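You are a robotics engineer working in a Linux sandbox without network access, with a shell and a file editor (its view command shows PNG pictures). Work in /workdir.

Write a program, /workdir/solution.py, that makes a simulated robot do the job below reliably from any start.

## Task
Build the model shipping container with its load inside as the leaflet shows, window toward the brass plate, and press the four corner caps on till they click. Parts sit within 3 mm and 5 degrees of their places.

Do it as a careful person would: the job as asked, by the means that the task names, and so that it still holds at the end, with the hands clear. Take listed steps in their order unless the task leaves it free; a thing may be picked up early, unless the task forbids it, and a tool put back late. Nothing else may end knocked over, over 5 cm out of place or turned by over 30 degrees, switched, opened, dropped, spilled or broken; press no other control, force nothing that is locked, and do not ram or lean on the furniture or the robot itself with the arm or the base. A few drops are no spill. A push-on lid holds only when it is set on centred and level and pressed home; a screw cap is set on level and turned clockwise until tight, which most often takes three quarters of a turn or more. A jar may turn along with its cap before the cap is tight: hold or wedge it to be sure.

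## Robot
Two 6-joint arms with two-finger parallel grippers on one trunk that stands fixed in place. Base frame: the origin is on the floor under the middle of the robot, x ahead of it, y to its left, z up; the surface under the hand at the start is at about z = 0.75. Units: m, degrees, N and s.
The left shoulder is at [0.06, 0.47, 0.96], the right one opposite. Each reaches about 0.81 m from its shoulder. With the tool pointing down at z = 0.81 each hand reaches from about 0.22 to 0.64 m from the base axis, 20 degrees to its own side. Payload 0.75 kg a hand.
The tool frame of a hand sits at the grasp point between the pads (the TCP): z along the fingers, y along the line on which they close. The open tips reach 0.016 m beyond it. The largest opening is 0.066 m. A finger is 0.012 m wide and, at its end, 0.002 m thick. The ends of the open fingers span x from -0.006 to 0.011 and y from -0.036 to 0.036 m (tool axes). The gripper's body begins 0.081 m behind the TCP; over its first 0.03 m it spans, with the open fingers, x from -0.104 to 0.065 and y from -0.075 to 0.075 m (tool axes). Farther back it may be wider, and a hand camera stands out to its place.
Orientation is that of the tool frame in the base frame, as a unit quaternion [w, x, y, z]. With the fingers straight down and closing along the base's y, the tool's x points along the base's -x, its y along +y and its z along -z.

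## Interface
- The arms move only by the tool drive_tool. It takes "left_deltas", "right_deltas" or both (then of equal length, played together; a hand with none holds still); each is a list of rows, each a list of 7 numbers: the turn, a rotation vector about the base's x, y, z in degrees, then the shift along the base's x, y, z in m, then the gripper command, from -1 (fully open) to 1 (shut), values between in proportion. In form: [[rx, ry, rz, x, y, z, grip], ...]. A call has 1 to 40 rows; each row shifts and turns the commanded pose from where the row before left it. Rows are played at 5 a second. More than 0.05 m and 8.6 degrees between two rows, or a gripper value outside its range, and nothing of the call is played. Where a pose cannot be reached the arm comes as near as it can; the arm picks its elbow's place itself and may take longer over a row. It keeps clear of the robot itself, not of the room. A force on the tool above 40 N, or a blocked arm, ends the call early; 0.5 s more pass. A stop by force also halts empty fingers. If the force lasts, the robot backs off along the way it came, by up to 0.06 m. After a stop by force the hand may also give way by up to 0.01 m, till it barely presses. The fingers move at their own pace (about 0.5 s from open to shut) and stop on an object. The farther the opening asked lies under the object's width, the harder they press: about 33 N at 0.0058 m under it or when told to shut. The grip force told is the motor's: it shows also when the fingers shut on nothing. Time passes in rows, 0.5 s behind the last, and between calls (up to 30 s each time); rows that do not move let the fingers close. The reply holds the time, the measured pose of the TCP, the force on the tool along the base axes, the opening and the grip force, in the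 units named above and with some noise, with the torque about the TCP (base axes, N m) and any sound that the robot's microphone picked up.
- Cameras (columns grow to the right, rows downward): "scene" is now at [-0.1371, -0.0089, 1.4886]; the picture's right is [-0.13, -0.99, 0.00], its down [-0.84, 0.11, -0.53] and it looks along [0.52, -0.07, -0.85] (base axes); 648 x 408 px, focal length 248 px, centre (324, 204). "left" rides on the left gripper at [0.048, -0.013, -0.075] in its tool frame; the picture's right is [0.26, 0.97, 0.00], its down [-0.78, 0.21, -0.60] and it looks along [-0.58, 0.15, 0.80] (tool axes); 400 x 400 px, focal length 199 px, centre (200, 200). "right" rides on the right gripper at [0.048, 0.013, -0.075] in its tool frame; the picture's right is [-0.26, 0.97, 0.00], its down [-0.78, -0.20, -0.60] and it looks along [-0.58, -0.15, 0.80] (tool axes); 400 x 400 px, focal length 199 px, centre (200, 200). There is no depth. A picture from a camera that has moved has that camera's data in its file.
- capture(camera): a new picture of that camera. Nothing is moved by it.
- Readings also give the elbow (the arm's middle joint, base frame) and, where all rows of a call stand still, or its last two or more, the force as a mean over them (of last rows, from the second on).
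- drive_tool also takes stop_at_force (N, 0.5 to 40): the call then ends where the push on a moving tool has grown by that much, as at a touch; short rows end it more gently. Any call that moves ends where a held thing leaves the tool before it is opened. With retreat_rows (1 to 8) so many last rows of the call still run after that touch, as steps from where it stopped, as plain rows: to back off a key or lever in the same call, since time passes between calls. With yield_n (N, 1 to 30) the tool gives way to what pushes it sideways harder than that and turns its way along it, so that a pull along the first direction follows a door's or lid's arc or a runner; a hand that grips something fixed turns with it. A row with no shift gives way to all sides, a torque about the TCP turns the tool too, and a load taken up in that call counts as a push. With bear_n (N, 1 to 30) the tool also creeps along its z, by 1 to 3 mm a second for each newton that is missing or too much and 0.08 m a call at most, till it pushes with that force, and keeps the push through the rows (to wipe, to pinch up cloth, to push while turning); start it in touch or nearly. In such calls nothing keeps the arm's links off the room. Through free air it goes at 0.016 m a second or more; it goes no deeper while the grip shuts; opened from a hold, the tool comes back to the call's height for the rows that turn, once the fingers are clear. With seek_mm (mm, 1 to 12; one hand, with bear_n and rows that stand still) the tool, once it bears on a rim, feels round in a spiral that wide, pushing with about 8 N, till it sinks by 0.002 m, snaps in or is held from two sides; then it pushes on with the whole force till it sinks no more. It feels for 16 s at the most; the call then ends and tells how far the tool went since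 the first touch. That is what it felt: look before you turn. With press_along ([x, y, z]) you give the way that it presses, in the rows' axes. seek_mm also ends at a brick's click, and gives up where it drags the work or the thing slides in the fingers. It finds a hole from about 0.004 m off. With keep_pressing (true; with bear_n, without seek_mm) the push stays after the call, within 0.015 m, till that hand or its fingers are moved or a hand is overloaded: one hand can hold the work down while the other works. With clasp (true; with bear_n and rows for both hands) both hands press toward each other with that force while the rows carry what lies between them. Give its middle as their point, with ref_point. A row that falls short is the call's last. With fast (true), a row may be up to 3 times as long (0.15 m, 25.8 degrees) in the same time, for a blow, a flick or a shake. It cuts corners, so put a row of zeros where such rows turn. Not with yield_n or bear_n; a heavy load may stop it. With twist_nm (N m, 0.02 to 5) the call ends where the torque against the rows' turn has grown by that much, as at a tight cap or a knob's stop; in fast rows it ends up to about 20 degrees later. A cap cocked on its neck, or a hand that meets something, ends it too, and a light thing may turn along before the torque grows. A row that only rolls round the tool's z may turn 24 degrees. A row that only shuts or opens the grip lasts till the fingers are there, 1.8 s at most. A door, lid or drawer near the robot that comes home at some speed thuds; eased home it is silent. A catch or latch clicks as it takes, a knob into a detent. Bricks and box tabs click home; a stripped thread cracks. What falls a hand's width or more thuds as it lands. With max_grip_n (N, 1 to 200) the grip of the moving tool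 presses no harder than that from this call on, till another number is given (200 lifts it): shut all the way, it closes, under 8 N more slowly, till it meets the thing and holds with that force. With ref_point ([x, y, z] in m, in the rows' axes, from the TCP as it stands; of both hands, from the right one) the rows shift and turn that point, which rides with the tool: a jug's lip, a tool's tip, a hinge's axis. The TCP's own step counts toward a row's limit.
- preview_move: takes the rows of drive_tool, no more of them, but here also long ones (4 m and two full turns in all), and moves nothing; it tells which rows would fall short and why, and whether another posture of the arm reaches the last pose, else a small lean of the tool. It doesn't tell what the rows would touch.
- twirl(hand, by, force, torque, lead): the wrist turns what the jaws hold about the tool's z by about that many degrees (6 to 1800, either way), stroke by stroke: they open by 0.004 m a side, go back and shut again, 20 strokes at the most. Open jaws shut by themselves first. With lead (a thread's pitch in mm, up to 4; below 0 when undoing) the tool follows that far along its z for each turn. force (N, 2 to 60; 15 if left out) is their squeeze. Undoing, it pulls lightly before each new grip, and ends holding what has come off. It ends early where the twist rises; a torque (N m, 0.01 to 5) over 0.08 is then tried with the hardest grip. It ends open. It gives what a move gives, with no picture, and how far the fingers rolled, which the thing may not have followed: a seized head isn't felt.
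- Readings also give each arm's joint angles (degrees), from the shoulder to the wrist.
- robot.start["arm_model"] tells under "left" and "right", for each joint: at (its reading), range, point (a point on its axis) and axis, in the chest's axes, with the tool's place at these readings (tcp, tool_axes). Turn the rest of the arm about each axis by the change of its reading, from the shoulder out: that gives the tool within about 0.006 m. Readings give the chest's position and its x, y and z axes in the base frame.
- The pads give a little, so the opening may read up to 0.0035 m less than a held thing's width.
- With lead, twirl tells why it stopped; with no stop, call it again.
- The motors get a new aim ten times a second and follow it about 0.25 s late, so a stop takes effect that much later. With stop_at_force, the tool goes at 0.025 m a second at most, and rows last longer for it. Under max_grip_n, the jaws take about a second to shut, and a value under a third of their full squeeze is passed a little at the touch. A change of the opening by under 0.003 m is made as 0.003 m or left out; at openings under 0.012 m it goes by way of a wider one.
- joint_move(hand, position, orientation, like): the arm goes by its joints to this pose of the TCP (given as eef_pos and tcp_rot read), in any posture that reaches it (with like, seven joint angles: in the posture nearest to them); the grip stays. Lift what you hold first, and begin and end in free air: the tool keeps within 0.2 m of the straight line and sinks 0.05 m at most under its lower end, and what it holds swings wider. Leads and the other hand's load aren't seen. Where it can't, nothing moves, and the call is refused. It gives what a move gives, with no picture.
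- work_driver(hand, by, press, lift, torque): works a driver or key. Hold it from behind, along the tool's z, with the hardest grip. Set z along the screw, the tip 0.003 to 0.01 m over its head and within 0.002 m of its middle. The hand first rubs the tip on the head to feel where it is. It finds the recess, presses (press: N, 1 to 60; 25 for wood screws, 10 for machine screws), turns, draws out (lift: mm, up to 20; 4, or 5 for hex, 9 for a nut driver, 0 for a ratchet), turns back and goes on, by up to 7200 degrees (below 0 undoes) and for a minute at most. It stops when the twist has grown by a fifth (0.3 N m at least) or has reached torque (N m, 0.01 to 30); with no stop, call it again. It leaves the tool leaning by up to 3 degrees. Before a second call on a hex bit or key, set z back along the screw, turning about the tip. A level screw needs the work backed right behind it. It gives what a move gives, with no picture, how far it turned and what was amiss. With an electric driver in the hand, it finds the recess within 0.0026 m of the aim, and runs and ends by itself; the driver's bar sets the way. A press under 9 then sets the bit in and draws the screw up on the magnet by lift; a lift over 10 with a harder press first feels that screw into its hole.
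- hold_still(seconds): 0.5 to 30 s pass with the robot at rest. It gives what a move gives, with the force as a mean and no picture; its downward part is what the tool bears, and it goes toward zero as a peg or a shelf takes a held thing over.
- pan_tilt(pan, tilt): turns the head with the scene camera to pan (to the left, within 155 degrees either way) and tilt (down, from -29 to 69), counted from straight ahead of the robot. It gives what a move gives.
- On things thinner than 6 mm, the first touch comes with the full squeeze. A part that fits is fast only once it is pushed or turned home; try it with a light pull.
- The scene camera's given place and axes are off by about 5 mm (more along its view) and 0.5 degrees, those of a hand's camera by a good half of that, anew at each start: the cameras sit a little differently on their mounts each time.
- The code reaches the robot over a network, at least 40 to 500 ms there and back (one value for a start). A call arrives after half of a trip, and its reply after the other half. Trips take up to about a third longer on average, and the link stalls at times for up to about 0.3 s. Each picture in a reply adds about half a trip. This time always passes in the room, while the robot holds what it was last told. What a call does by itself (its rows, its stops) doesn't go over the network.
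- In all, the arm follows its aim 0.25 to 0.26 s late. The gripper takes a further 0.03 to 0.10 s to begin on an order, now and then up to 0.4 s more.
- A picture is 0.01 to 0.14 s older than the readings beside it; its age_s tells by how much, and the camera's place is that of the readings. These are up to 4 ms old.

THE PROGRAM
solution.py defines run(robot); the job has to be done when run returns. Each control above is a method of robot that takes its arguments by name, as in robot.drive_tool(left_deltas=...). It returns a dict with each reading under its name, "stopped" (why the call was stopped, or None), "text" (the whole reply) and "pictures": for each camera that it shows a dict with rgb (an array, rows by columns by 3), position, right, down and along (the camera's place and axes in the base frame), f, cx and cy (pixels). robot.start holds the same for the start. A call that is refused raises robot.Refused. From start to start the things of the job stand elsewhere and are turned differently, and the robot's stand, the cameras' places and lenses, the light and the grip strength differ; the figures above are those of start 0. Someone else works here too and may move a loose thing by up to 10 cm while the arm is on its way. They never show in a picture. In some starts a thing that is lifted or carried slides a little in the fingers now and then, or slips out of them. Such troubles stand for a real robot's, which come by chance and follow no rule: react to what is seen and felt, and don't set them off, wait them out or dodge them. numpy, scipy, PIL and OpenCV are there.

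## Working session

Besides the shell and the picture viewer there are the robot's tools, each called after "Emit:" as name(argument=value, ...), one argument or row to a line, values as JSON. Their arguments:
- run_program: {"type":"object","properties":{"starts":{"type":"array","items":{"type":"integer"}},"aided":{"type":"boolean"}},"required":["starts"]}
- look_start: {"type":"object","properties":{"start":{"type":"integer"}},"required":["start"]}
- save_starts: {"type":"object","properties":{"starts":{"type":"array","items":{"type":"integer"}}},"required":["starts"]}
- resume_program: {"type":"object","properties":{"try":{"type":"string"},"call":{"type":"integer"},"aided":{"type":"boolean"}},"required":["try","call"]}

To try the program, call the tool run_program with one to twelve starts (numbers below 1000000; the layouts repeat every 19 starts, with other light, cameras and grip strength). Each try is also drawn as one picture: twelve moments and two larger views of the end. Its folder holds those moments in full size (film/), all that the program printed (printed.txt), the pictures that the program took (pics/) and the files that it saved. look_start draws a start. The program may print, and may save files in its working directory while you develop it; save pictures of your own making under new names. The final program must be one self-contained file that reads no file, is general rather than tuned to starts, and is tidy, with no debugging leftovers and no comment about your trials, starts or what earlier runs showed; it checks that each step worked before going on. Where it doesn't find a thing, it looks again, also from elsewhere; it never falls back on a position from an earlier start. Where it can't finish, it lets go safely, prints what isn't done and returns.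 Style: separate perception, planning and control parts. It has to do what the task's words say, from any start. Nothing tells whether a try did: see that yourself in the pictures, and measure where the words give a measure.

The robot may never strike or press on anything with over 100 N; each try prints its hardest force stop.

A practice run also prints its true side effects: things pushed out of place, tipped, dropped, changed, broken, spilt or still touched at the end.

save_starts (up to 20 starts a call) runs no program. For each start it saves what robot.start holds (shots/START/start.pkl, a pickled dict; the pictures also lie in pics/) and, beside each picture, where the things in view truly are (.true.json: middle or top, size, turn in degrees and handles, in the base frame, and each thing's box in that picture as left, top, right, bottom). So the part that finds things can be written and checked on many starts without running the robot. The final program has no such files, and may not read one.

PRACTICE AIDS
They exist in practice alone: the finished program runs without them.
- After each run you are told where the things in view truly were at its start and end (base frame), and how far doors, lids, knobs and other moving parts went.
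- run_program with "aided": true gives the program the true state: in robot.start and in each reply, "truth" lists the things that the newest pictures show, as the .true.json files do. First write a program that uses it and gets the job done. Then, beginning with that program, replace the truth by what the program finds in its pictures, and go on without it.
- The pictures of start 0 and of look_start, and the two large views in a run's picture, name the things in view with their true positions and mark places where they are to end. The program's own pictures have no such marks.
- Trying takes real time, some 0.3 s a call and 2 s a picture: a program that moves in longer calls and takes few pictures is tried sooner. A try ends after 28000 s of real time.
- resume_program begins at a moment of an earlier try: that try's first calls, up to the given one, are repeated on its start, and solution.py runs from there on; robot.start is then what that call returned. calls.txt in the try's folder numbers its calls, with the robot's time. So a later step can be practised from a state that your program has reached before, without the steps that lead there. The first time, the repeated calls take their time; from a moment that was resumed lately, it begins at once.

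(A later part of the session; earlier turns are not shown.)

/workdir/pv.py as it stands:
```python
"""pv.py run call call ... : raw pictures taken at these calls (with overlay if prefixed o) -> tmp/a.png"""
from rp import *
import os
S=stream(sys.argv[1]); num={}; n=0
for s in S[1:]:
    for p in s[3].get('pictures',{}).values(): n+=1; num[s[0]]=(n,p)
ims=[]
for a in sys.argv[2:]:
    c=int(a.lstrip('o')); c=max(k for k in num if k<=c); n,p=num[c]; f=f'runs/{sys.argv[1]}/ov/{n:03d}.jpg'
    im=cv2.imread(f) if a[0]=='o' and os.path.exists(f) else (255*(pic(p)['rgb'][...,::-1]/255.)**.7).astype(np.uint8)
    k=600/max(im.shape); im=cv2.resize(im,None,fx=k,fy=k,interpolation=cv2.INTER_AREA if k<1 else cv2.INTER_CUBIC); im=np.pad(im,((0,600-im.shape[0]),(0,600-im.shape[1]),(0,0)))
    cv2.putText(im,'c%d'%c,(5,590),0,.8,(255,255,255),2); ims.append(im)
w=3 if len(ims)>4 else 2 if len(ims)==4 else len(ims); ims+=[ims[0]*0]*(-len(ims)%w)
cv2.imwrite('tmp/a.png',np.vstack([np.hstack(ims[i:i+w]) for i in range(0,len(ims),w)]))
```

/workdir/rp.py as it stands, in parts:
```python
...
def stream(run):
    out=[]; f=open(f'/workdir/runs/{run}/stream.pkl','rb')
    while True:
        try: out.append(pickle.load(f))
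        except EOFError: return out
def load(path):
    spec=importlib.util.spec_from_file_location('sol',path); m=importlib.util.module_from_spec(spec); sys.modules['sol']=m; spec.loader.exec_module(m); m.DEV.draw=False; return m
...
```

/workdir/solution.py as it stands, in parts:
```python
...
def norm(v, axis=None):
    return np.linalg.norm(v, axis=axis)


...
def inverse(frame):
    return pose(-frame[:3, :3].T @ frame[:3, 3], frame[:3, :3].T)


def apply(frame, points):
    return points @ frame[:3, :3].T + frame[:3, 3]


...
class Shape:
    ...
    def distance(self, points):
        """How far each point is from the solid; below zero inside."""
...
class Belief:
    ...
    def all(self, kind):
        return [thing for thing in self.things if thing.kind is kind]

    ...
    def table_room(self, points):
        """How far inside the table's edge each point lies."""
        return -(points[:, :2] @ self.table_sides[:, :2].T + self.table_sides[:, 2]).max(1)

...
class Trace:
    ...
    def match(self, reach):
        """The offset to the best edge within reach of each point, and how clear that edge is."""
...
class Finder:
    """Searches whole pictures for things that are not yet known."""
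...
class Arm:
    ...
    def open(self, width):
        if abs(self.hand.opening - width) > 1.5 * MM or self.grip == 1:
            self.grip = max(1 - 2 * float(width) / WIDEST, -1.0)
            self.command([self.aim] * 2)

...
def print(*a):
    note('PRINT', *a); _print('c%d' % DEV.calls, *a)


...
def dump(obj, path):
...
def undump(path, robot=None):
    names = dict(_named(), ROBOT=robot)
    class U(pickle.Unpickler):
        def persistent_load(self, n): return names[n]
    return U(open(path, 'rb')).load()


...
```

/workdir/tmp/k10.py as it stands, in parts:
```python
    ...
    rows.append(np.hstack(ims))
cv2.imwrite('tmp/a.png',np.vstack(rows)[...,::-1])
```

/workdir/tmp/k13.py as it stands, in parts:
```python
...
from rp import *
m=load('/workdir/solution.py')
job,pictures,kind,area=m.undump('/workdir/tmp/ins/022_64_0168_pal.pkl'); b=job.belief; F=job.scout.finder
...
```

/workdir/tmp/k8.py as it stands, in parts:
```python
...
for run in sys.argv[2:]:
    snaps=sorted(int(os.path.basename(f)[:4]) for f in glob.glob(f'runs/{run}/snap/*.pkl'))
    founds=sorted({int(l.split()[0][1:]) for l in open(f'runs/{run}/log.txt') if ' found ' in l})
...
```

```bash
cd /workdir; cat > tmp/k14.py <<'EOF'
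import sys,re,glob,pickle; sys.path.insert(0,'/workdir')
import numpy as np
out=[]
names={'pallet':'pallet','bin':'bin','marble block':'marble','drum':'drum','post':'post','cap':'cap','door':'door','window':'window','long wall':'long','short wall':'short','roof':'roof'}
for d in sorted(glob.glob('runs/02[012]_start*')):
    f=open(d+'/stream.pkl','rb'); T=[]
    while True:
        try: s=pickle.load(f)
        except Exception: break
        if s[4] and s[1]=='capture': T.append((s[0],s[4]))
    for l in open(d+'/log.txt'):
        g=re.match(r'c(\d+) p\d+ t\d+  found (\D+) ([\d.]+) ([-\d.]+) \[(.*)\] ([\d.]+)',l)
        if not g or g[2] not in names: continue
        c=int(g[1]); p=np.array(g[5].split(),float); best=9
        for cc,t in T:
            if cc<=c and (cc>c-12 or c<60):
                items=t if isinstance(t,list) else sum(t.values(),[]) 
                for it in items:
                    if names[g[2]] in it['name'] and 'middle' in it: best=min(best,np.linalg.norm(np.array(it['middle'])-p))
        out.append((d[5:],c,g[2],float(g[3]),float(g[4]),best,float(g[6])))
pickle.dump(out,open('tmp/finds.pkl','wb'))
for k in names:
    for ok in (1,0):
        r=[(o[3]+o[4],o[4],o[0][2]+o[0][9:],o[1]) for o in out if o[2]==k and (o[5]<0.012)==ok and o[1]>55]
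        r.sort(reverse=not ok)
        if r: print(k,'RIGHT' if ok else 'wrong',len(r),' '.join('%.2f/%.2f(%s:%d)'%x for x in r[:7]))
    r=sorted((o[3]+o[4],o[4]) for o in out if o[2]==k and o[5]<0.012 and o[1]<=55)
    print('   survey right',len(r),' '.join('%.2f/%.2f'%x for x in r[:6]),'| wrong',' '.join('%.2f/%.2f'%(o[3]+o[4],o[4]) for o in out if o[2]==k and o[5]>=0.012 and o[1]<=55))
EOF
python3 tmp/k14.py 2>&1 | cut -c1-260; cat > tmp/k15.py <<'EOF'
import sys,glob; sys.path.insert(0,'/workdir')
from rp import *
m=load('/workdir/solution.py'); ims=[]
for d in sorted(glob.glob('runs/02[12]_start*')):
    s=sorted(glob.glob(d+'/snap/*.pkl'))
    if not s: continue
    job=m.undump(s[0])[0]; A=m.Finder.AREA; rows=len(np.unique(A[:,0]))
    im=np.uint8(job.belief.table_room(A)>0).reshape(rows,-1)*120
    for b in job.belief.all(m.BOARD)+[job.scout.plinth]: im[(b.solid.distance(m.apply(m.inverse(b.pose),A+[0,0,.005]))<0).reshape(rows,-1)]=220
    im=np.pad(im[::-1,::-1],4,constant_values=255).copy(); cv2.putText(im,d[-2:],(5,112),0,.5,255); ims.append(im)
ims+=[ims[0]*0]*(-len(ims)%4)
cv2.imwrite('tmp/a.png',np.vstack([np.hstack(ims[i:i+4]) for i in range(0,len(ims),4)]))
EOF
python3 tmp/k15.py
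```

```text
pallet wrong 239 1.96/0.94(157:135) 1.96/0.96(033:138) 1.95/0.95(158:60) 1.95/0.92(038:147) 1.93/0.91(162:145) 1.92/0.94(044:158) 1.90/0.92(162:139)
   survey right 0  | wrong 1.92/0.94 1.83/0.90 1.84/0.92 1.91/0.92 1.85/0.91 1.73/0.92 1.99/0.92 1.94/0.89 1.90/0.96 1.86/0.88 1.85/0.90 1.76/0.85 1.87/0.94 1.83/0.88 1.76/0.85 1.94/0.93 1.90/0.95 1.76/0.82 1.89/0.94 1.85/0.88 1.58/0.84 1.85/0.90 1.84/0.89 1.8
bin wrong 29 2.06/0.94(270:327) 1.96/0.84(158:60) 1.95/0.90(153:253) 1.94/0.93(266:237) 1.93/0.93(051:364) 1.92/0.91(270:320) 1.92/0.86(047:256)
   survey right 0  | wrong 1.81/0.85 1.78/0.79 1.81/0.90 1.79/0.86 1.87/0.82 1.81/0.87 1.91/0.89 1.87/0.87 1.90/0.91 1.87/0.90 1.90/0.89 1.89/0.92 1.86/0.80 1.78/0.87 1.93/0.93 1.82/0.90 1.87/0.87 1.84/0.81 1.88/0.89 1.79/0.82 1.92/0.96 1.82/0.89 1.83/0.84 1.7
marble block wrong 9 1.94/0.92(273:250) 1.85/0.91(163:243) 1.85/0.94(163:237) 1.81/0.91(044:228) 1.81/0.89(031:58) 1.76/0.87(044:235) 1.76/0.84(158:60)
   survey right 0  | wrong 1.70/0.91 1.79/0.95 1.72/0.96 1.77/0.92 1.74/0.92 1.81/0.93 1.80/0.94 1.69/0.91 1.76/0.90 1.63/0.89 1.69/0.95 1.63/0.85 1.72/0.93 1.74/0.95 1.83/0.90 1.78/0.88 1.81/0.94 1.92/0.92 1.88/0.93 1.79/0.95 1.72/0.95 1.74/0.94 1.73/0.91 1.7
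drum wrong 10 2.12/0.93(156:291) 2.09/0.94(158:60) 2.07/0.96(037:239) 2.04/0.95(051:319) 2.04/0.95(162:232) 2.02/0.95(031:58) 2.02/0.94(161:218)
   survey right 0  | wrong 1.98/0.96 1.97/0.96 1.88/0.84 2.02/0.97 2.01/0.90 1.98/0.98 1.89/0.91 1.92/0.94 2.04/0.95 2.01/0.91 2.03/0.95 1.95/0.90 1.98/0.94 2.00/0.95 2.00/0.95 2.00/0.83 2.00/0.98 1.92/0.88 1.93/0.95 1.95/0.90 1.90/0.86 1.94/0.91 1.94/0.89 2.0
post wrong 28 1.93/0.93(154:442) 1.91/0.97(154:448) 1.83/0.95(159:368) 1.82/0.98(154:502) 1.80/0.94(036:56) 1.78/0.94(275:56) 1.77/0.97(031:64)
   survey right 0  | wrong 1.75/0.92 1.66/0.89 1.65/0.86 1.62/0.87 1.71/0.93 1.71/0.93 1.56/0.84 1.57/0.87 1.73/0.93 1.67/0.83 1.66/0.87 1.56/0.89 1.70/0.90 1.61/0.80 1.40/0.62 1.23/0.58 1.71/0.92 1.67/0.92 1.63/0.91 1.55/0.83 1.69/0.90 1.66/0.93 1.66/0.88 1.4
cap wrong 64 2.17/0.95(271:837) 2.14/0.96(270:62) 2.14/0.94(273:663) 2.14/0.95(048:741) 2.13/0.93(162:726) 2.12/0.94(271:68) 2.12/0.94(158:60)
   survey right 0  | wrong 1.86/0.95 1.77/0.92 1.72/0.91 1.60/0.84 1.90/0.94 1.84/0.95 1.72/0.93 1.68/0.89 2.09/0.93 1.77/0.93 1.75/0.90 1.60/0.97 1.95/0.96 1.82/0.95 1.69/0.88 1.56/0.93 1.87/0.96 1.83/0.90 1.64/0.86 1.59/0.86 1.94/0.93 1.91/0.93 1.80/0.93 1.8
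door wrong 42 1.73/0.84(152:537) 1.66/0.82(040:993) 1.65/0.83(040:676) 1.58/0.77(040:1006) 1.58/0.79(040:639) 1.58/0.88(031:58) 1.57/0.69(040:797)
   survey right 0  | wrong 1.24/0.45 1.78/0.87 1.54/0.85 1.33/0.60 1.42/0.58 1.61/0.84 1.73/0.93 1.44/0.61 1.54/0.84 1.69/0.82 1.64/0.81 1.83/0.95 1.53/0.82 1.52/0.81 1.45/0.84 1.56/0.86 1.28/0.57 1.61/0.88 1.54/0.73 1.31/0.64 1.52/0.80 1.51/0.81 1.26/0.61 1.3
window wrong 45 1.86/0.92(047:778) 1.78/0.79(047:905) 1.76/0.79(048:565) 1.72/0.92(047:850) 1.66/0.79(158:60) 1.62/0.82(031:58) 1.61/0.98(047:688)
   survey right 0  | wrong 1.44/0.71 1.41/0.74 1.44/0.74 1.56/0.76 1.47/0.76 1.49/0.73 1.47/0.79 1.53/0.77 1.54/0.71 1.62/0.79 1.60/0.84 1.71/0.87 1.75/0.89 1.64/0.87 1.79/0.88 1.65/0.79 1.76/0.94 1.65/0.85 1.70/0.87 1.74/0.95 1.68/0.85 1.71/0.84 1.64/0.87 1.6
long wall wrong 24 1.98/0.95(031:58) 1.89/0.84(158:60) 1.74/0.86(271:62) 1.41/0.70(265:720) 1.39/0.70(033:804) 1.32/0.70(033:695) 1.32/0.56(033:665)
   survey right 0  | wrong 1.76/0.87 1.94/0.98 1.67/0.82 1.97/0.98 1.73/0.82 1.90/0.96 1.70/0.85 1.90/0.90 1.80/0.83 1.75/0.87 1.84/0.96 1.80/0.87 1.94/0.96 1.72/0.87 1.89/0.87 1.93/0.88 1.86/0.94 1.83/0.92 1.94/0.95 1.82/0.93 1.76/0.83 1.91/0.90 1.90/0.94 1.7
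short wall wrong 3 1.80/0.85(271:62) 1.76/0.81(158:60) 1.67/0.81(031:58)
   survey right 0  | wrong 1.81/0.85 1.82/0.90 1.63/0.70 1.75/0.85 1.70/0.77 1.72/0.83 1.68/0.69 1.77/0.86 1.81/0.87 1.89/0.97 1.86/0.94 1.81/0.86 1.76/0.87 1.73/0.87 1.70/0.79 1.84/0.79 1.67/0.75 1.85/0.83 1.80/0.85 1.79/0.87 1.95/0.93 1.79/0.82 1.88/0.90 1.6
roof wrong 3 1.96/0.98(031:58) 1.92/0.97(158:60) 1.84/0.94(271:62)
   survey right 0  | wrong 1.94/0.94 1.83/0.91 1.97/0.91 1.81/0.90 1.85/0.95 1.89/0.93 1.92/0.95 1.83/0.95 1.86/0.93 1.73/0.93 1.92/0.93 1.86/0.95 1.88/0.91 1.83/0.92 1.78/0.88 1.92/0.91 1.83/0.87 1.96/0.95 1.77/0.89 1.77/0.94 2.00/0.93 1.88/0.95 1.87/0.95 1.8
```

View /workdir/tmp/a.png

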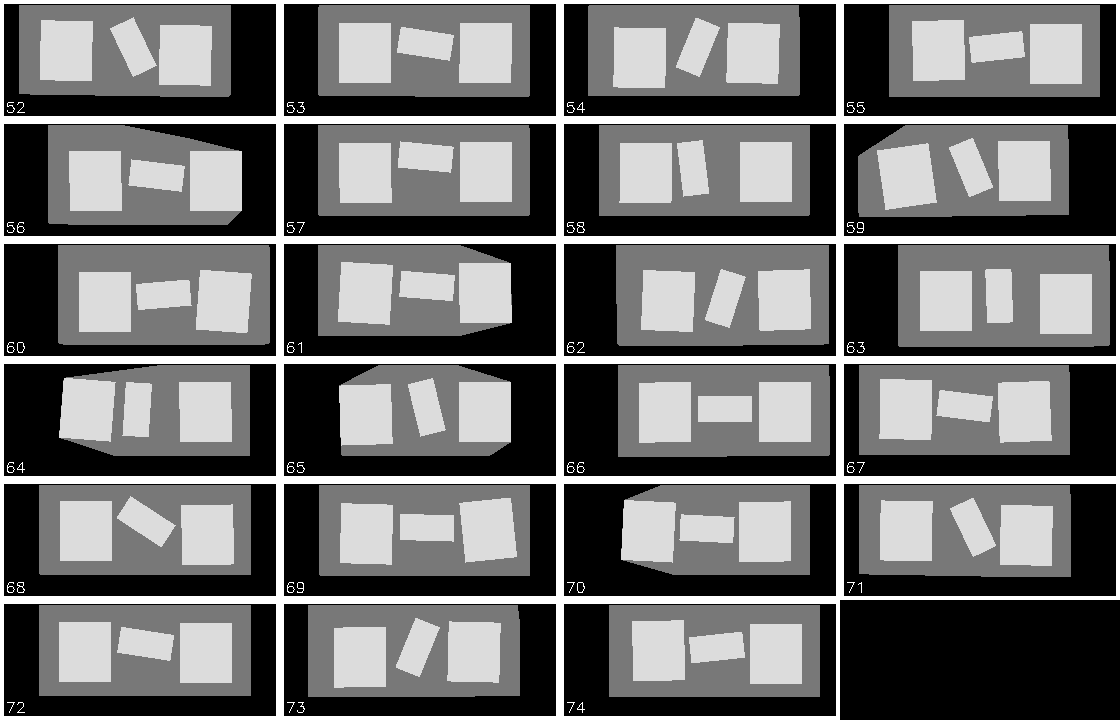

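```bash
cd /workdir; python3 - <<'EOF'
import pickle
f=open('runs/022_start64/stream.pkl','rb')
for i in range(60):
    s=pickle.load(f)
    if s[4] and i>5: print(s[0],s[1],type(s[4]),str(s[4])[:500]); break
EOF
sed -n 1,30p fin.py
```

```text
6 capture <class 'list'> [{'name': 'model plinth', 'centre': [0.491, -0.009, 0.811], 'size': [0.27, 0.132, 0.122], 'yaw': -4.0, 'tilt': 0, 'foot_top_z': [0.75, 0.872]}, {'name': 'model pallet', 'centre': [0.34, 0.338, 0.767], 'size': [0.05, 0.05, 0.016], 'yaw': -99.0, 'tilt': 22, 'foot_top_z': [0.75, 0.784]}, {'name': 'model pallet', 'centre': [0.404, 0.218, 0.77], 'size': [0.05, 0.05, 0.016], 'yaw': -76.0, 'tilt': 0, 'foot_top_z': [0.762, 0.778]}, {'name': 'model pallet', 'centre': [0.438, -0.258, 0.77], 'size': [0.05,
"""fin.py batch : last true pose of each part against the plinth (aided runs)"""
import glob,sys
from rp import *
def rel(x,p):
    a=np.radians(p['yaw']); d=np.array(x['centre'])-p['centre']; c,s=np.cos(a),np.sin(a)
    return np.array([c*d[0]+s*d[1],-s*d[0]+c*d[1],d[2]])*1e3
NOM={'pallet':[(-64,0),(0,0),(64,0)],'bin':[(-64,0)],'marble':[(0,0)],'drum':[(64,0)],'post':[(x,y) for x in(-113,113) for y in(-43,43)],'short':[(-113,0)],'long':[(0,43)],'door':[(113,0)],'window':[(0,-43)],'roof':[(0,0)],'cap':[(x,y) for x in(-113,113) for y in(-43,43)]}
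for d in sorted(glob.glob(f'runs/{sys.argv[1]}_*')):
    S=stream(d[5:]); last={}; P=None
    for c,ctl,kw,r,t in S:
        for x in t or []:
            if 'plinth' in x['name']: P=x
        for x in t or []:
            k=[k for k in NOM if k in x['name']]
            if k and P:
                k=k[0]; q=rel(x,P); n=min(NOM[k],key=lambda n:np.hypot(*(q[:2]-n))); e=q[:2]-n
                z0={'pallet':-35,'bin':-16 if q[2]<0 else 13,'marble':-9,'drum':-8,'roof':58,'cap':59}.get(k,4)
                if np.hypot(*e)<8 and abs(q[2]-z0)<6:
                    yaw=(x['yaw']-P['yaw']+45)%90-45 if k not in('cap','drum') else 0; last[k,n,z0]=(np.hypot(*e),q[2]-z0,yaw,min(x['tilt'],180-x['tilt']),c)
    out={}
    for (k,n,z),v in last.items(): out.setdefault(k,[]).append(np.abs(v[:4]))
    print(d[5:],len(last),' '.join('%s %s'%(k,'/'.join('%.1f'%u for u in np.max(v,0))) for k,v in out.items()))
```

```bash
cd /workdir; sed -i "s/'middle'/'centre'/g" tmp/k14.py; python3 tmp/k14.py 2>&1 | cut -c1-230
```

```text
pallet RIGHT 68 1.22/0.54(264:1084) 1.23/0.53(264:1947) 1.24/0.49(264:1561) 1.32/0.60(264:821) 1.33/0.65(264:1384) 1.36/0.61(264:490) 1.38/0.62(264:1885)
pallet wrong 171 1.84/0.92(264:909) 1.83/0.70(264:1317) 1.81/0.87(264:794) 1.74/0.69(264:544) 1.73/0.72(264:806) 1.71/0.77(264:1252) 1.67/0.76(264:277)
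   survey right 99 1.58/0.84 1.71/0.91 1.73/0.89 1.73/0.92 1.74/0.81 1.74/0.87 | wrong 
bin RIGHT 29 1.43/0.61(268:234) 1.61/0.74(033:334) 1.67/0.71(033:340) 1.67/0.88(033:350) 1.76/0.80(158:60) 1.78/0.92(033:316) 1.78/0.78(033:310)
   survey right 66 1.74/0.74 1.75/0.82 1.76/0.84 1.76/0.84 1.77/0.79 1.78/0.82 | wrong 
marble block RIGHT 9 1.68/0.88(271:62) 1.72/0.91(273:256) 1.76/0.84(158:60) 1.76/0.87(044:235) 1.81/0.89(031:58) 1.81/0.91(044:228) 1.85/0.94(163:237)
   survey right 33 1.62/0.90 1.63/0.85 1.63/0.89 1.67/0.92 1.69/0.95 1.69/0.91 | wrong 
drum RIGHT 10 1.93/0.90(265:232) 1.96/0.91(271:62) 2.01/0.92(270:273) 2.02/0.94(161:218) 2.02/0.95(031:58) 2.04/0.95(162:232) 2.04/0.95(051:319)
   survey right 33 1.88/0.84 1.89/0.91 1.90/0.86 1.92/0.88 1.92/0.94 1.93/0.95 | wrong 
post RIGHT 27 1.24/0.61(031:58) 1.48/0.74(031:58) 1.54/0.76(160:56) 1.61/0.86(036:63) 1.63/0.85(271:62) 1.64/0.92(031:58) 1.64/0.87(271:62)
post wrong 1 1.64/0.85(271:62)
   survey right 132 1.23/0.58 1.23/0.58 1.26/0.65 1.30/0.56 1.33/0.58 1.36/0.64 | wrong 1.71/0.92 1.62/0.90 1.55/0.82 1.36/0.68 1.28/0.57
cap RIGHT 9 1.18/0.48(154:844) 1.36/0.54(154:838) 1.53/0.74(154:872) 1.78/0.81(154:854) 1.86/0.89(152:674) 1.94/0.88(154:866) 1.99/0.93(152:692)
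cap wrong 55 2.17/0.95(271:837) 2.14/0.96(270:62) 2.14/0.94(273:663) 2.14/0.95(048:741) 2.13/0.93(162:726) 2.12/0.94(271:68) 2.12/0.94(158:60)
   survey right 0  | wrong 1.86/0.95 1.77/0.92 1.72/0.91 1.60/0.84 1.90/0.94 1.84/0.95 1.72/0.93 1.68/0.89 2.09/0.93 1.77/0.93 1.75/0.90 1.60/0.97 1.95/0.96 1.82/0.95 1.69/0.88 1.56/0.93 1.87/0.96 1.83/0.90 1.64/0.86 1.59/0.86 1.9
door RIGHT 6 1.33/0.62(163:615) 1.42/0.73(271:62) 1.46/0.73(158:60) 1.57/0.83(275:69) 1.58/0.88(031:58) 1.73/0.84(152:537)
door wrong 36 1.66/0.82(040:993) 1.65/0.83(040:676) 1.58/0.77(040:1006) 1.58/0.79(040:639) 1.57/0.69(040:797) 1.54/0.77(040:652) 1.50/0.82(040:857)
   survey right 35 1.17/0.44 1.20/0.44 1.24/0.45 1.26/0.61 1.28/0.57 1.31/0.64 | wrong 
window RIGHT 4 1.26/0.49(051:686) 1.58/0.79(271:62) 1.62/0.82(031:58) 1.66/0.79(158:60)
window wrong 41 1.86/0.92(047:778) 1.78/0.79(047:905) 1.76/0.79(048:565) 1.72/0.92(047:850) 1.61/0.98(047:688) 1.53/0.80(047:886) 1.50/0.71(047:968)
   survey right 33 1.41/0.74 1.44/0.71 1.44/0.74 1.47/0.79 1.47/0.76 1.49/0.73 | wrong 
long wall RIGHT 4 1.41/0.70(265:720) 1.74/0.86(271:62) 1.89/0.84(158:60) 1.98/0.95(031:58)
long wall wrong 20 1.39/0.70(033:804) 1.32/0.70(033:695) 1.32/0.56(033:665) 1.30/0.63(265:646) 1.29/0.60(033:659) 1.28/0.61(265:551) 1.28/0.51(033:765)
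   survey right 32 1.62/0.76 1.67/0.82 1.70/0.85 1.72/0.87 1.72/0.86 1.73/0.82 | wrong 1.76/0.83
short wall RIGHT 3 1.67/0.81(031:58) 1.76/0.81(158:60) 1.80/0.85(271:62)
   survey right 33 1.62/0.72 1.63/0.70 1.64/0.76 1.67/0.75 1.68/0.69 1.70/0.79 | wrong 
roof wrong 3 1.96/0.98(031:58) 1.92/0.97(158:60) 1.84/0.94(271:62)
   survey right 0  | wrong 1.94/0.94 1.83/0.91 1.97/0.91 1.81/0.90 1.85/0.95 1.89/0.93 1.92/0.95 1.83/0.95 1.86/0.93 1.73/0.93 1.92/0.93 1.86/0.95 1.88/0.91 1.83/0.92 1.78/0.88 1.92/0.91 1.83/0.87 1.96/0.95 1.77/0.89 1.77/0.94 2.0
```

```bash
cd /workdir; python3 - <<'EOF'
import pickle
out=pickle.load(open('tmp/finds.pkl','rb'))
print('other runs'); 
for o in sorted([o for o in out if o[2]=='pallet' and o[0]!='022_start64' and o[1]>55],key=lambda o:o[3]+o[4])[:16]: print(o[0],o[1],'%.2f %.2f d%.3f t%.0f'%(o[3]+o[4],o[4],o[5],o[6]))
print('run 64')
for o in sorted([o for o in out if o[2]=='pallet' and o[0]=='022_start64' and o[1]>55],key=lambda o:-o[3]-o[4])[:30]: print(o[1],'%.2f %.2f d%.3f t%.0f'%(o[3]+o[4],o[4],o[5],o[6]),end=' | ')
EOF
echo; python3 pv.py 022_start64 o909 o794 o1317 o544 o806 o277
```

```text
other runs
020_start48 136 1.46 0.68 d0.002 t22
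022_start71 222 1.66 0.88 d0.005 t180
022_start67 171 1.71 0.89 d0.002 t180
021_start58 60 1.71 0.73 d0.001 t17
021_start57 123 1.73 0.87 d0.001 t180
022_start70 113 1.77 0.82 d0.001 t21
021_start57 129 1.80 0.92 d0.001 t180
022_start71 62 1.80 0.94 d0.006 t0
020_start47 203 1.80 0.82 d0.001 t19
022_start71 62 1.81 0.92 d0.008 t20
022_start67 148 1.81 0.88 d0.002 t20
022_start67 177 1.82 0.93 d0.002 t180
021_start63 168 1.82 0.85 d0.006 t21
021_start57 186 1.84 0.85 d0.001 t0
021_start52 137 1.84 0.88 d0.008 t19
020_start31 58 1.85 0.93 d0.005 t0
run 64
909 1.84 0.92 d0.199 t107 | 1317 1.83 0.70 d0.201 t70 | 1487 1.82 0.90 d0.002 t180 | 794 1.81 0.87 d0.052 t21 | 157 1.80 0.92 d0.002 t22 | 544 1.74 0.69 d0.234 t95 | 806 1.73 0.72 d0.234 t116 | 1252 1.71 0.77 d0.063 t90 | 1730 1.69 0.77 d0.002 t90 | 277 1.67 0.76 d0.171 t90 | 357 1.66 0.58 d0.236 t89 | 2023 1.64 0.89 d0.002 t90 | 963 1.63 0.79 d0.072 t102 | 339 1.61 0.61 d0.255 t86 | 725 1.61 0.75 d0.153 t82 | 1852 1.61 0.67 d0.251 t84 | 410 1.61 0.72 d0.220 t80 | 302 1.61 0.72 d0.204 t90 | 1654 1.60 0.75 d0.002 t90 | 864 1.60 0.80 d0.178 t106 | 2017 1.59 0.81 d0.003 t90 | 1165 1.59 0.75 d0.002 t90 | 667 1.58 0.70 d0.013 t180 | 1271 1.58 0.87 d0.003 t90 | 1016 1.58 0.66 d0.208 t97 | 1615 1.58 0.71 d0.006 t172 | 1755 1.58 0.67 d0.265 t96 | 641 1.57 0.70 d0.141 t76 | 514 1.56 0.77 d0.004 t14 | 1091 1.55 0.72 d0.010 t165 | 
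```

View /workdir/tmp/a.png

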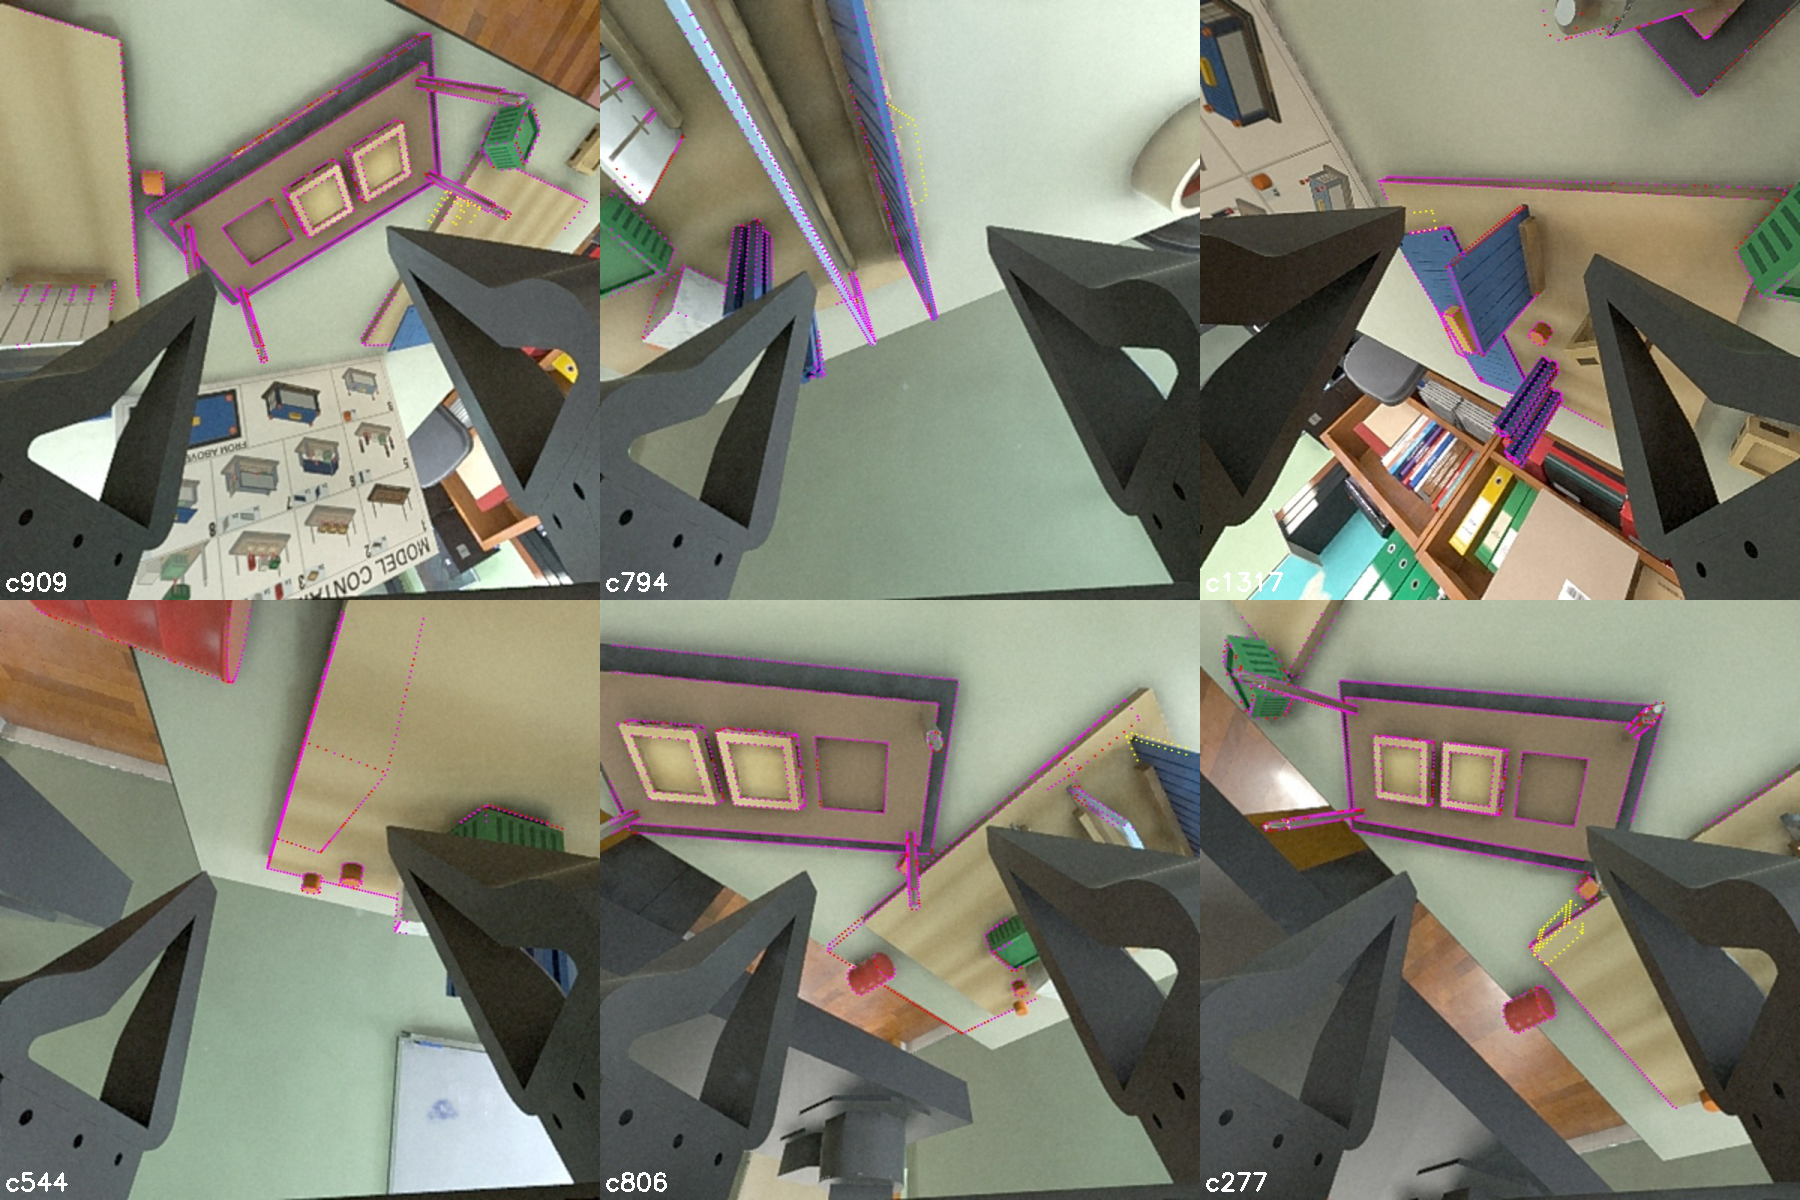

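```bash
cd /workdir; ls runs/022_start75; head -c 600 runs/022_start75/calls.txt; echo; awk '{c=substr($1,2)+0} c>=485 && c<=800' runs/022_start65/log.txt | grep -v "saw\|settled\|reconsider board\|drag\|lower\|SNAP" | cut -c1-190 | head -90
```

```text
calls.txt
film
film.png
log.txt
ov
pics
printed.txt
solution.py
stream.pkl
1 2.0 s joint_move
2 4.0 s joint_move
3 5.3 s pan_tilt
4 5.5 s capture
5 11.5 s drive_tool
6 11.7 s capture
7 15.3 s drive_tool
8 15.5 s capture
9 19.4 s drive_tool
10 19.6 s capture
11 23.1 s drive_tool
12 23.3 s capture
13 26.7 s drive_tool
14 26.9 s capture
15 30.3 s drive_tool
16 30.5 s capture
17 33.8 s drive_tool
18 34.0 s capture
19 36.9 s drive_tool
20 37.1 s capture
21 40.3 s drive_tool
22 40.6 s capture
23 43.3 s drive_tool
24 43.5 s capture
25 46.5 s drive_tool
26 46.7 s capture
27 50.8 s drive_tool
28 54.9 s drive_tool
29 55.1 s capture
30 58.7 s drive_tool
31 58.9 s capture
32 63.
c492 p133 t1077  shut 3.000
c494 p133 t1085  REPLY drive_tool stopped in row 24 (right hand): the held thing left the tool; the commanded pose is now the measured one stopped in row 24 (right hand): the held thing left
c495 p133 t1086  PRINT Trouble: the right arm was stopped (stopped in row 24 (right hand): the held thing left the tool; the commanded pose is now the measured one).
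c501 p134 t1100  plinth [  0.31   0.43  -0.27 179.28] [  0.29   0.44  -0.29 179.19] [  0.31   0.43  -0.27 179.42] [  0.26   0.43  -0.3  171.92]
c504 p135 t1107  plinth [  0.22   0.38  -0.06 165.13] [ 0.23  0.57 -0.35 91.65] [  0.22   0.39  -0.06 164.93] [  0.18   0.41  -0.06 162.99]
c545 p152 t1223  found long wall 0.672 0.597 [ 0.719 -0.128  0.796] 4.014
c551 p155 t1239  found long wall 0.673 0.611 [ 0.717 -0.14   0.793] 15.002
c557 p156 t1257  prod 0 [ 2.17 -4.29  0.57]
c558 p156 t1259  prod 2.500 [ 2.14 -4.53  0.47]
c559 p156 t1261  prod 0 [-0.47 -0.62 -1.  ]
c563 p157 t1269  twist [-0.113  0.043  0.023] -2.278 0.981
c566 p158 t1275  track 0.870 [  0.77 805.  ] [  0.7 808. ]
c569 p158 t1282  prod 0 [-0.04 -3.91  1.4 ]
c570 p158 t1285  prod 2.500 [ 1.35 -4.43  2.03]
c571 p158 t1287  prod 0 [-0.47 -0.71 -3.11]
c575 p159 t1300  track 0.880 [  0.62 806.  ] [  0.57 813.  ]
c575 p159 t1300  PRINT Trouble: the model has been moved.
c580 p161 t1315  track 0.860 [  0.77 820.  ] [  0.7 819. ]
c582 p161 t1321  prod 0 [-0.86 -4.15  0.57]
c583 p161 t1323  prod 2.500 [ 1.32 -4.31 -0.08]
c584 p161 t1325  prod 0 [-0.6   0.34 -1.15]
c588 p162 t1338  track 0.880 [  0.64 816.  ] [  0.59 815.  ]
c588 p162 t1338  PRINT Trouble: the model has been moved.
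c590 p163 t1342  plinth [ 0.26  0.26  0.07 76.65] [ 0.17  0.27  0.08 80.23] [  0.2    0.37  -0.25 172.8 ] [  0.33   0.41  -0.06 170.83]
c593 p164 t1350  plinth [  0.24   0.39  -0.06 165.92] [  0.21   0.37  -0.15 175.69] [ 0.22  0.57 -0.35 93.71] [ 0.2   0.32  0.01 89.69]
c593 p164 t1350  plan direct inf
c593 p164 t1350  plan direct inf
c593 p164 t1350  PRINT Trouble: no grip brings the long wall to its place.
c596 p165 t1356  plinth [  0.31   0.44  -0.27 178.42] [  0.31   0.43  -0.27 179.73] [  0.25   0.43  -0.29 171.49] [  0.2    0.4   -0.22 169.48]
c599 p166 t1363  plinth [  0.23   0.38  -0.06 169.8 ] [  0.22   0.38  -0.06 165.07] [  0.2    0.37  -0.16 175.85] [  0.19   0.38  -0.05 170.12]
c607 p168 t1385  prod 0 [ 0.38 -3.8  -0.8 ]
c608 p168 t1387  prod 2.500 [ 0.49 -4.48 -0.91]
c609 p168 t1389  prod 0 [-0.57  -0.617 -0.767]
c613 p169 t1398  twist [-0.113  0.043  0.023] -1.667 0.992
c616 p170 t1404  track 0.851 [  0.76 813.  ] [  0.7 814. ]
c619 p170 t1411  prod 0 [-1.36 -4.16 -0.04]
c620 p170 t1413  prod 2.500 [ 0.78 -4.71  0.97]
c621 p170 t1415  prod 0 [-0.86 -0.04 -4.17]
c625 p171 t1428  track 0.880 [  0.62 798.  ] [  0.57 799.  ]
c625 p171 t1428  PRINT Trouble: the model has been moved.
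c632 p173 t1448  prod 0 [-1.08 -3.95  0.09]
c633 p173 t1451  prod 2.500 [ 0.56 -4.33  0.02]
c634 p173 t1453  prod 0 [ 0.15  0.35 -3.82]
c638 p174 t1466  track 0.880 [  0.63 801.  ] [  0.59 801.  ]
c638 p174 t1466  PRINT Trouble: the model has been moved.
c646 p178 t1488  found long wall 0.669 0.630 [ 0.715 -0.136  0.796] 21.733
c646 p178 t1488  plan direct inf
c646 p178 t1488  plan direct inf
c646 p178 t1488  PRINT Trouble: no grip brings the long wall to its place.
c650 p179 t1500  plinth [  0.33   0.44  -0.27 179.31] [  0.33   0.43  -0.27 179.43] [  0.25   0.43  -0.29 171.93] [  0.2    0.43  -0.32 174.  ]
c653 p180 t1507  plinth [  0.2    0.38  -0.15 175.11] [ 0.21  0.57 -0.34 95.65] [  0.21   0.39  -0.06 163.93] [  0.14   0.46  -0.28 176.89]
c663 p182 t1532  prod 0 [-0.35 -3.94 -0.02]
c664 p182 t1534  prod 2.500 [-0.16 -4.2   0.04]
c665 p182 t1537  prod 0 [ 0.65 -0.47 -0.91]
c669 p183 t1544  twist [-0.113  0.043  0.023] -0.701 1.087
c676 p184 t1559  prod 0 [ 0.16 -4.13 -0.22]
c677 p184 t1561  prod 2.500 [ 1.07 -4.6  -1.02]
c678 p184 t1563  prod 0 [-1.43  1.23 -3.  ]
c682 p185 t1576  track 0.880 [  0.63 815.  ] [  0.58 800.  ]
c682 p185 t1576  PRINT Trouble: the model has been moved.
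c690 p187 t1598  prod 0 [ 0.16 -4.29  0.16]
c691 p187 t1600  prod 2.500 [ 0.08 -4.59  0.74]
c692 p187 t1602  prod 0 [-0.74  1.91 -3.54]
c696 p188 t1616  track 0.880 [  0.62 815.  ] [  0.56 816.  ]
c696 p188 t1616  PRINT Trouble: the model has been moved.
c704 p192 t1634  found long wall 0.659 0.577 [ 0.722 -0.136  0.787] 16.993
c706 p193 t1642  found long wall 0.566 0.497 [ 0.72  -0.212  0.796] 3.103
c712 p196 t1660  found long wall 0.795 0.473 [ 0.4  -0.01  0.81] 27.624
c720 p199 t1688  found long wall 0.714 0.697 [ 0.42 -0.    0.81] 32.888
c720 p199 t1688  plan direct 2.030
c720 p199 t1688  move long wall right [ 0.42 -0.    0.81] 32.888 True
c728 p200 t1711  shut 3.000
c734 p202 t1730  reconsider long wall 2 [2.07 0.97] [1.97 0.97] [-0.23 -0.44 -0.05 -2.7  -0.16 -3.67]
c734 p202 t1730  lined up long wall 2 [ 0.48  0.39  0.09  2.2  -0.71  6.61] 7.549
c742 p204 t1741  reconsider long wall 2 [2.   0.94] [1.86 0.92] [-0.02 -0.06  0.12 -3.16 -0.07 -0.13]
c743 p204 t1744  dip long wall [-0.36 -0.22 -0.18 -0.18 -1.38 -2.24]
c744 p204 t1746  deeper [ -0.16  -0.02   0.03  -0.15  -0.64 -10.44]
c746 p206 t1746  reconsider long wall 2 [1.98 0.93] [1.89 0.94] [ 0.02 -0.01 -0.02 -3.55  0.03 -0.07]
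c746 p206 t1746  ends [-10.36 -10.69]
c754 p208 t1764  seat long wall [ 0.06  -0.01  -0.069  0.     0.633 -0.369] -0.349
c754 p208 t1764  === FILL window [ 0.    -0.043  0.023] plinth [ 0.4   -0.056 -0.16 ]
c754 p208 t1764  plan direct 0.288
c754 p208 t1764  move window right [ 0.556 -0.35   0.796] 3.722 True
c762 p209 t1783  shut 3.200
c767 p211 t1796  reconsider window 2 [1.99 0.94] [1.88 0.93] [-0.02 -0.25  0.03 -0.88 -0.12 -5.61]
c767 p211 t1796  lined up window 2 [ 0.25  0.09 -0.12  0.49  0.09  5.77] 7.549
c776 p213 t1809  reconsider window 2 [1.99 0.92] [1.89 0.93] [-0.023  0.146  0.026  0.23  -0.014 -0.329]
c785 p215 t1821  reconsider window 2 [1.97 0.93] [1.87 0.93] [-0.029  0.014 -0.01  -0.223 -0.007 -0.043]
c786 p215 t1824  dip window [-0.11  0.23 -0.03 -1.06 -1.36 -5.73]
c787 p215 t1825  deeper [ -0.45   0.22   0.05  -0.13  -1.58 -10.12]
```

```bash
cd /workdir; python3 pv.py 022_start65 o501 o504 o507 o575 o704 o720; awk '{c=substr($1,2)+0} c>=485 && c<=556' runs/022_start65/log.txt | grep "saw" | cut -c1-170 | head -40
```

```text
c487 p133 t1067    saw r plint:0.77/45 post:0.82/104 6
c501 p134 t1100    saw l plint:0.61/366 bin:0.58/43 bin:0.54/111 post:0.58/36 palle:0.24/46 palle:0.51/41 drum:0.30/39 short:0.92/13 post:0.75/105 post:0.92/38 marbl:0.74
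c501 p134 t1100    saw l plint:0.50/368 post:0.74/125 bin:0.53/43 post:0.44/37 palle:0.23/46 palle:0.51/41 drum:0.23/39 short:1.00/15 post:0.73/105 post:0.87/41 marbl:0.7
c501 p134 t1100    saw l plint:0.35/164 bin:0.03/29 bin:0.18/60 post:0.35/101 post:0.36/43 marbl:0.02/27 palle:0.00/20 7
c504 p135 t1107    saw l plint:0.26/39 1
c507 p136 t1113    saw r palle:0.61/53 drum:0.52/41 palle:0.59/20 plint:0.80/385 short:0.85/48 bin:0.93/15 bin:0.79/81 post:0.84/58 post:0.85/57 post:0.87/125 marbl:0.99/
c510 p137 t1123    saw l palle:0.22/43 palle:0.44/40 drum:0.32/39 plint:0.60/356 short:1.00/16 bin:0.56/56 bin:0.67/79 post:0.70/104 post:0.94/31 post:0.61/79 marbl:0.79/
c512 p138 t1131    saw l plint:0.44/335 short:0.26/7 marbl:0.40/46 palle:0.10/53 palle:0.08/19 palle:0.05/56 drum:0.22/40 bin:0.47/34 bin:0.69/46 post:0.59/94 post:0.67/1
c515 p139 t1142    saw r windo:0.10/6 plint:0.84/455 bin:0.74/29 bin:0.65/103 post:0.88/67 post:0.94/163 marbl:1.00/63 palle:0.73/64 palle:0.56/31 palle:0.81/52 drum:0.74
c515 p139 t1142    saw r long :0.64/118 1
c515 p139 t1142    saw l long :0.43/142 1
c515 p139 t1142    saw r long :0.52/92 1
c515 p139 t1142    saw l long :0.42/111 1
c515 p139 t1142    saw r long :0.60/122 1
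c515 p139 t1142    saw l long :0.44/138 1
c515 p139 t1142    saw r long :0.80/86 1
c515 p139 t1142    saw l long :0.43/136 1
c515 p139 t1142    saw r long :0.41/86 1
c515 p139 t1142    saw l long :0.38/112 1
c518 p140 t1148    saw s plint:0.75/185 short:1.00/22 bin:0.75/36 post:0.54/67 post:0.67/67 post:0.79/76 marbl:1.00/14 palle:0.57/22 palle:0.84/20 drum:0.58/19 post:0.70/
c520 p141 t1152    saw l palle:0.12/28 palle:0.32/30 drum:0.31/38 plint:0.64/417 short:0.95/38 bin:0.57/24 bin:0.81/16 post:0.90/161 post:0.81/98 post:0.60/73 marbl:0.61/
c522 p142 t1159    saw l plint:0.40/312 palle:0.15/66 palle:0.42/30 palle:0.08/58 drum:0.14/42 short:0.67/28 bin:0.56/30 bin:0.73/41 post:0.68/126 post:0.89/10 post:0.56/
c522 p142 t1159    saw l long :0.47/124 1
c522 p142 t1159    saw l long :0.36/94 1
c522 p142 t1159    saw l long :0.43/139 1
c522 p142 t1159    saw l long :0.42/150 1
c522 p142 t1159    saw l long :0.46/136 1
c522 p142 t1159    saw l long :0.35/150 1
c522 p142 t1159    saw l long :0.46/106 1
c522 p142 t1159    saw l long :0.44/103 1
c522 p142 t1159    saw l long :0.38/173 1
c522 p142 t1159    saw l long :0.43/104 1
c524 p143 t1163    saw l palle:0.29/72 drum:0.29/57 plint:0.71/558 short:0.81/27 bin:0.64/36 bin:0.79/96 post:0.87/161 post:0.63/43 marbl:0.85/55 palle:0.76/47 palle:0.54
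c526 p144 t1168    saw l plint:0.41/285 palle:0.16/54 palle:0.28/17 palle:0.08/57 drum:0.11/42 bin:0.49/18 bin:0.64/49 post:0.63/125 marbl:0.57/46 post:0.76/156 14
c526 p144 t1168    saw l long :0.41/102 1
c526 p144 t1168    saw l long :0.53/107 1
c526 p144 t1168    saw l long :0.31/104 1
c526 p144 t1168    saw l long :0.31/125 1
c526 p144 t1168    saw l long :0.34/126 1
c526 p144 t1168    saw l long :0.47/102 1
```

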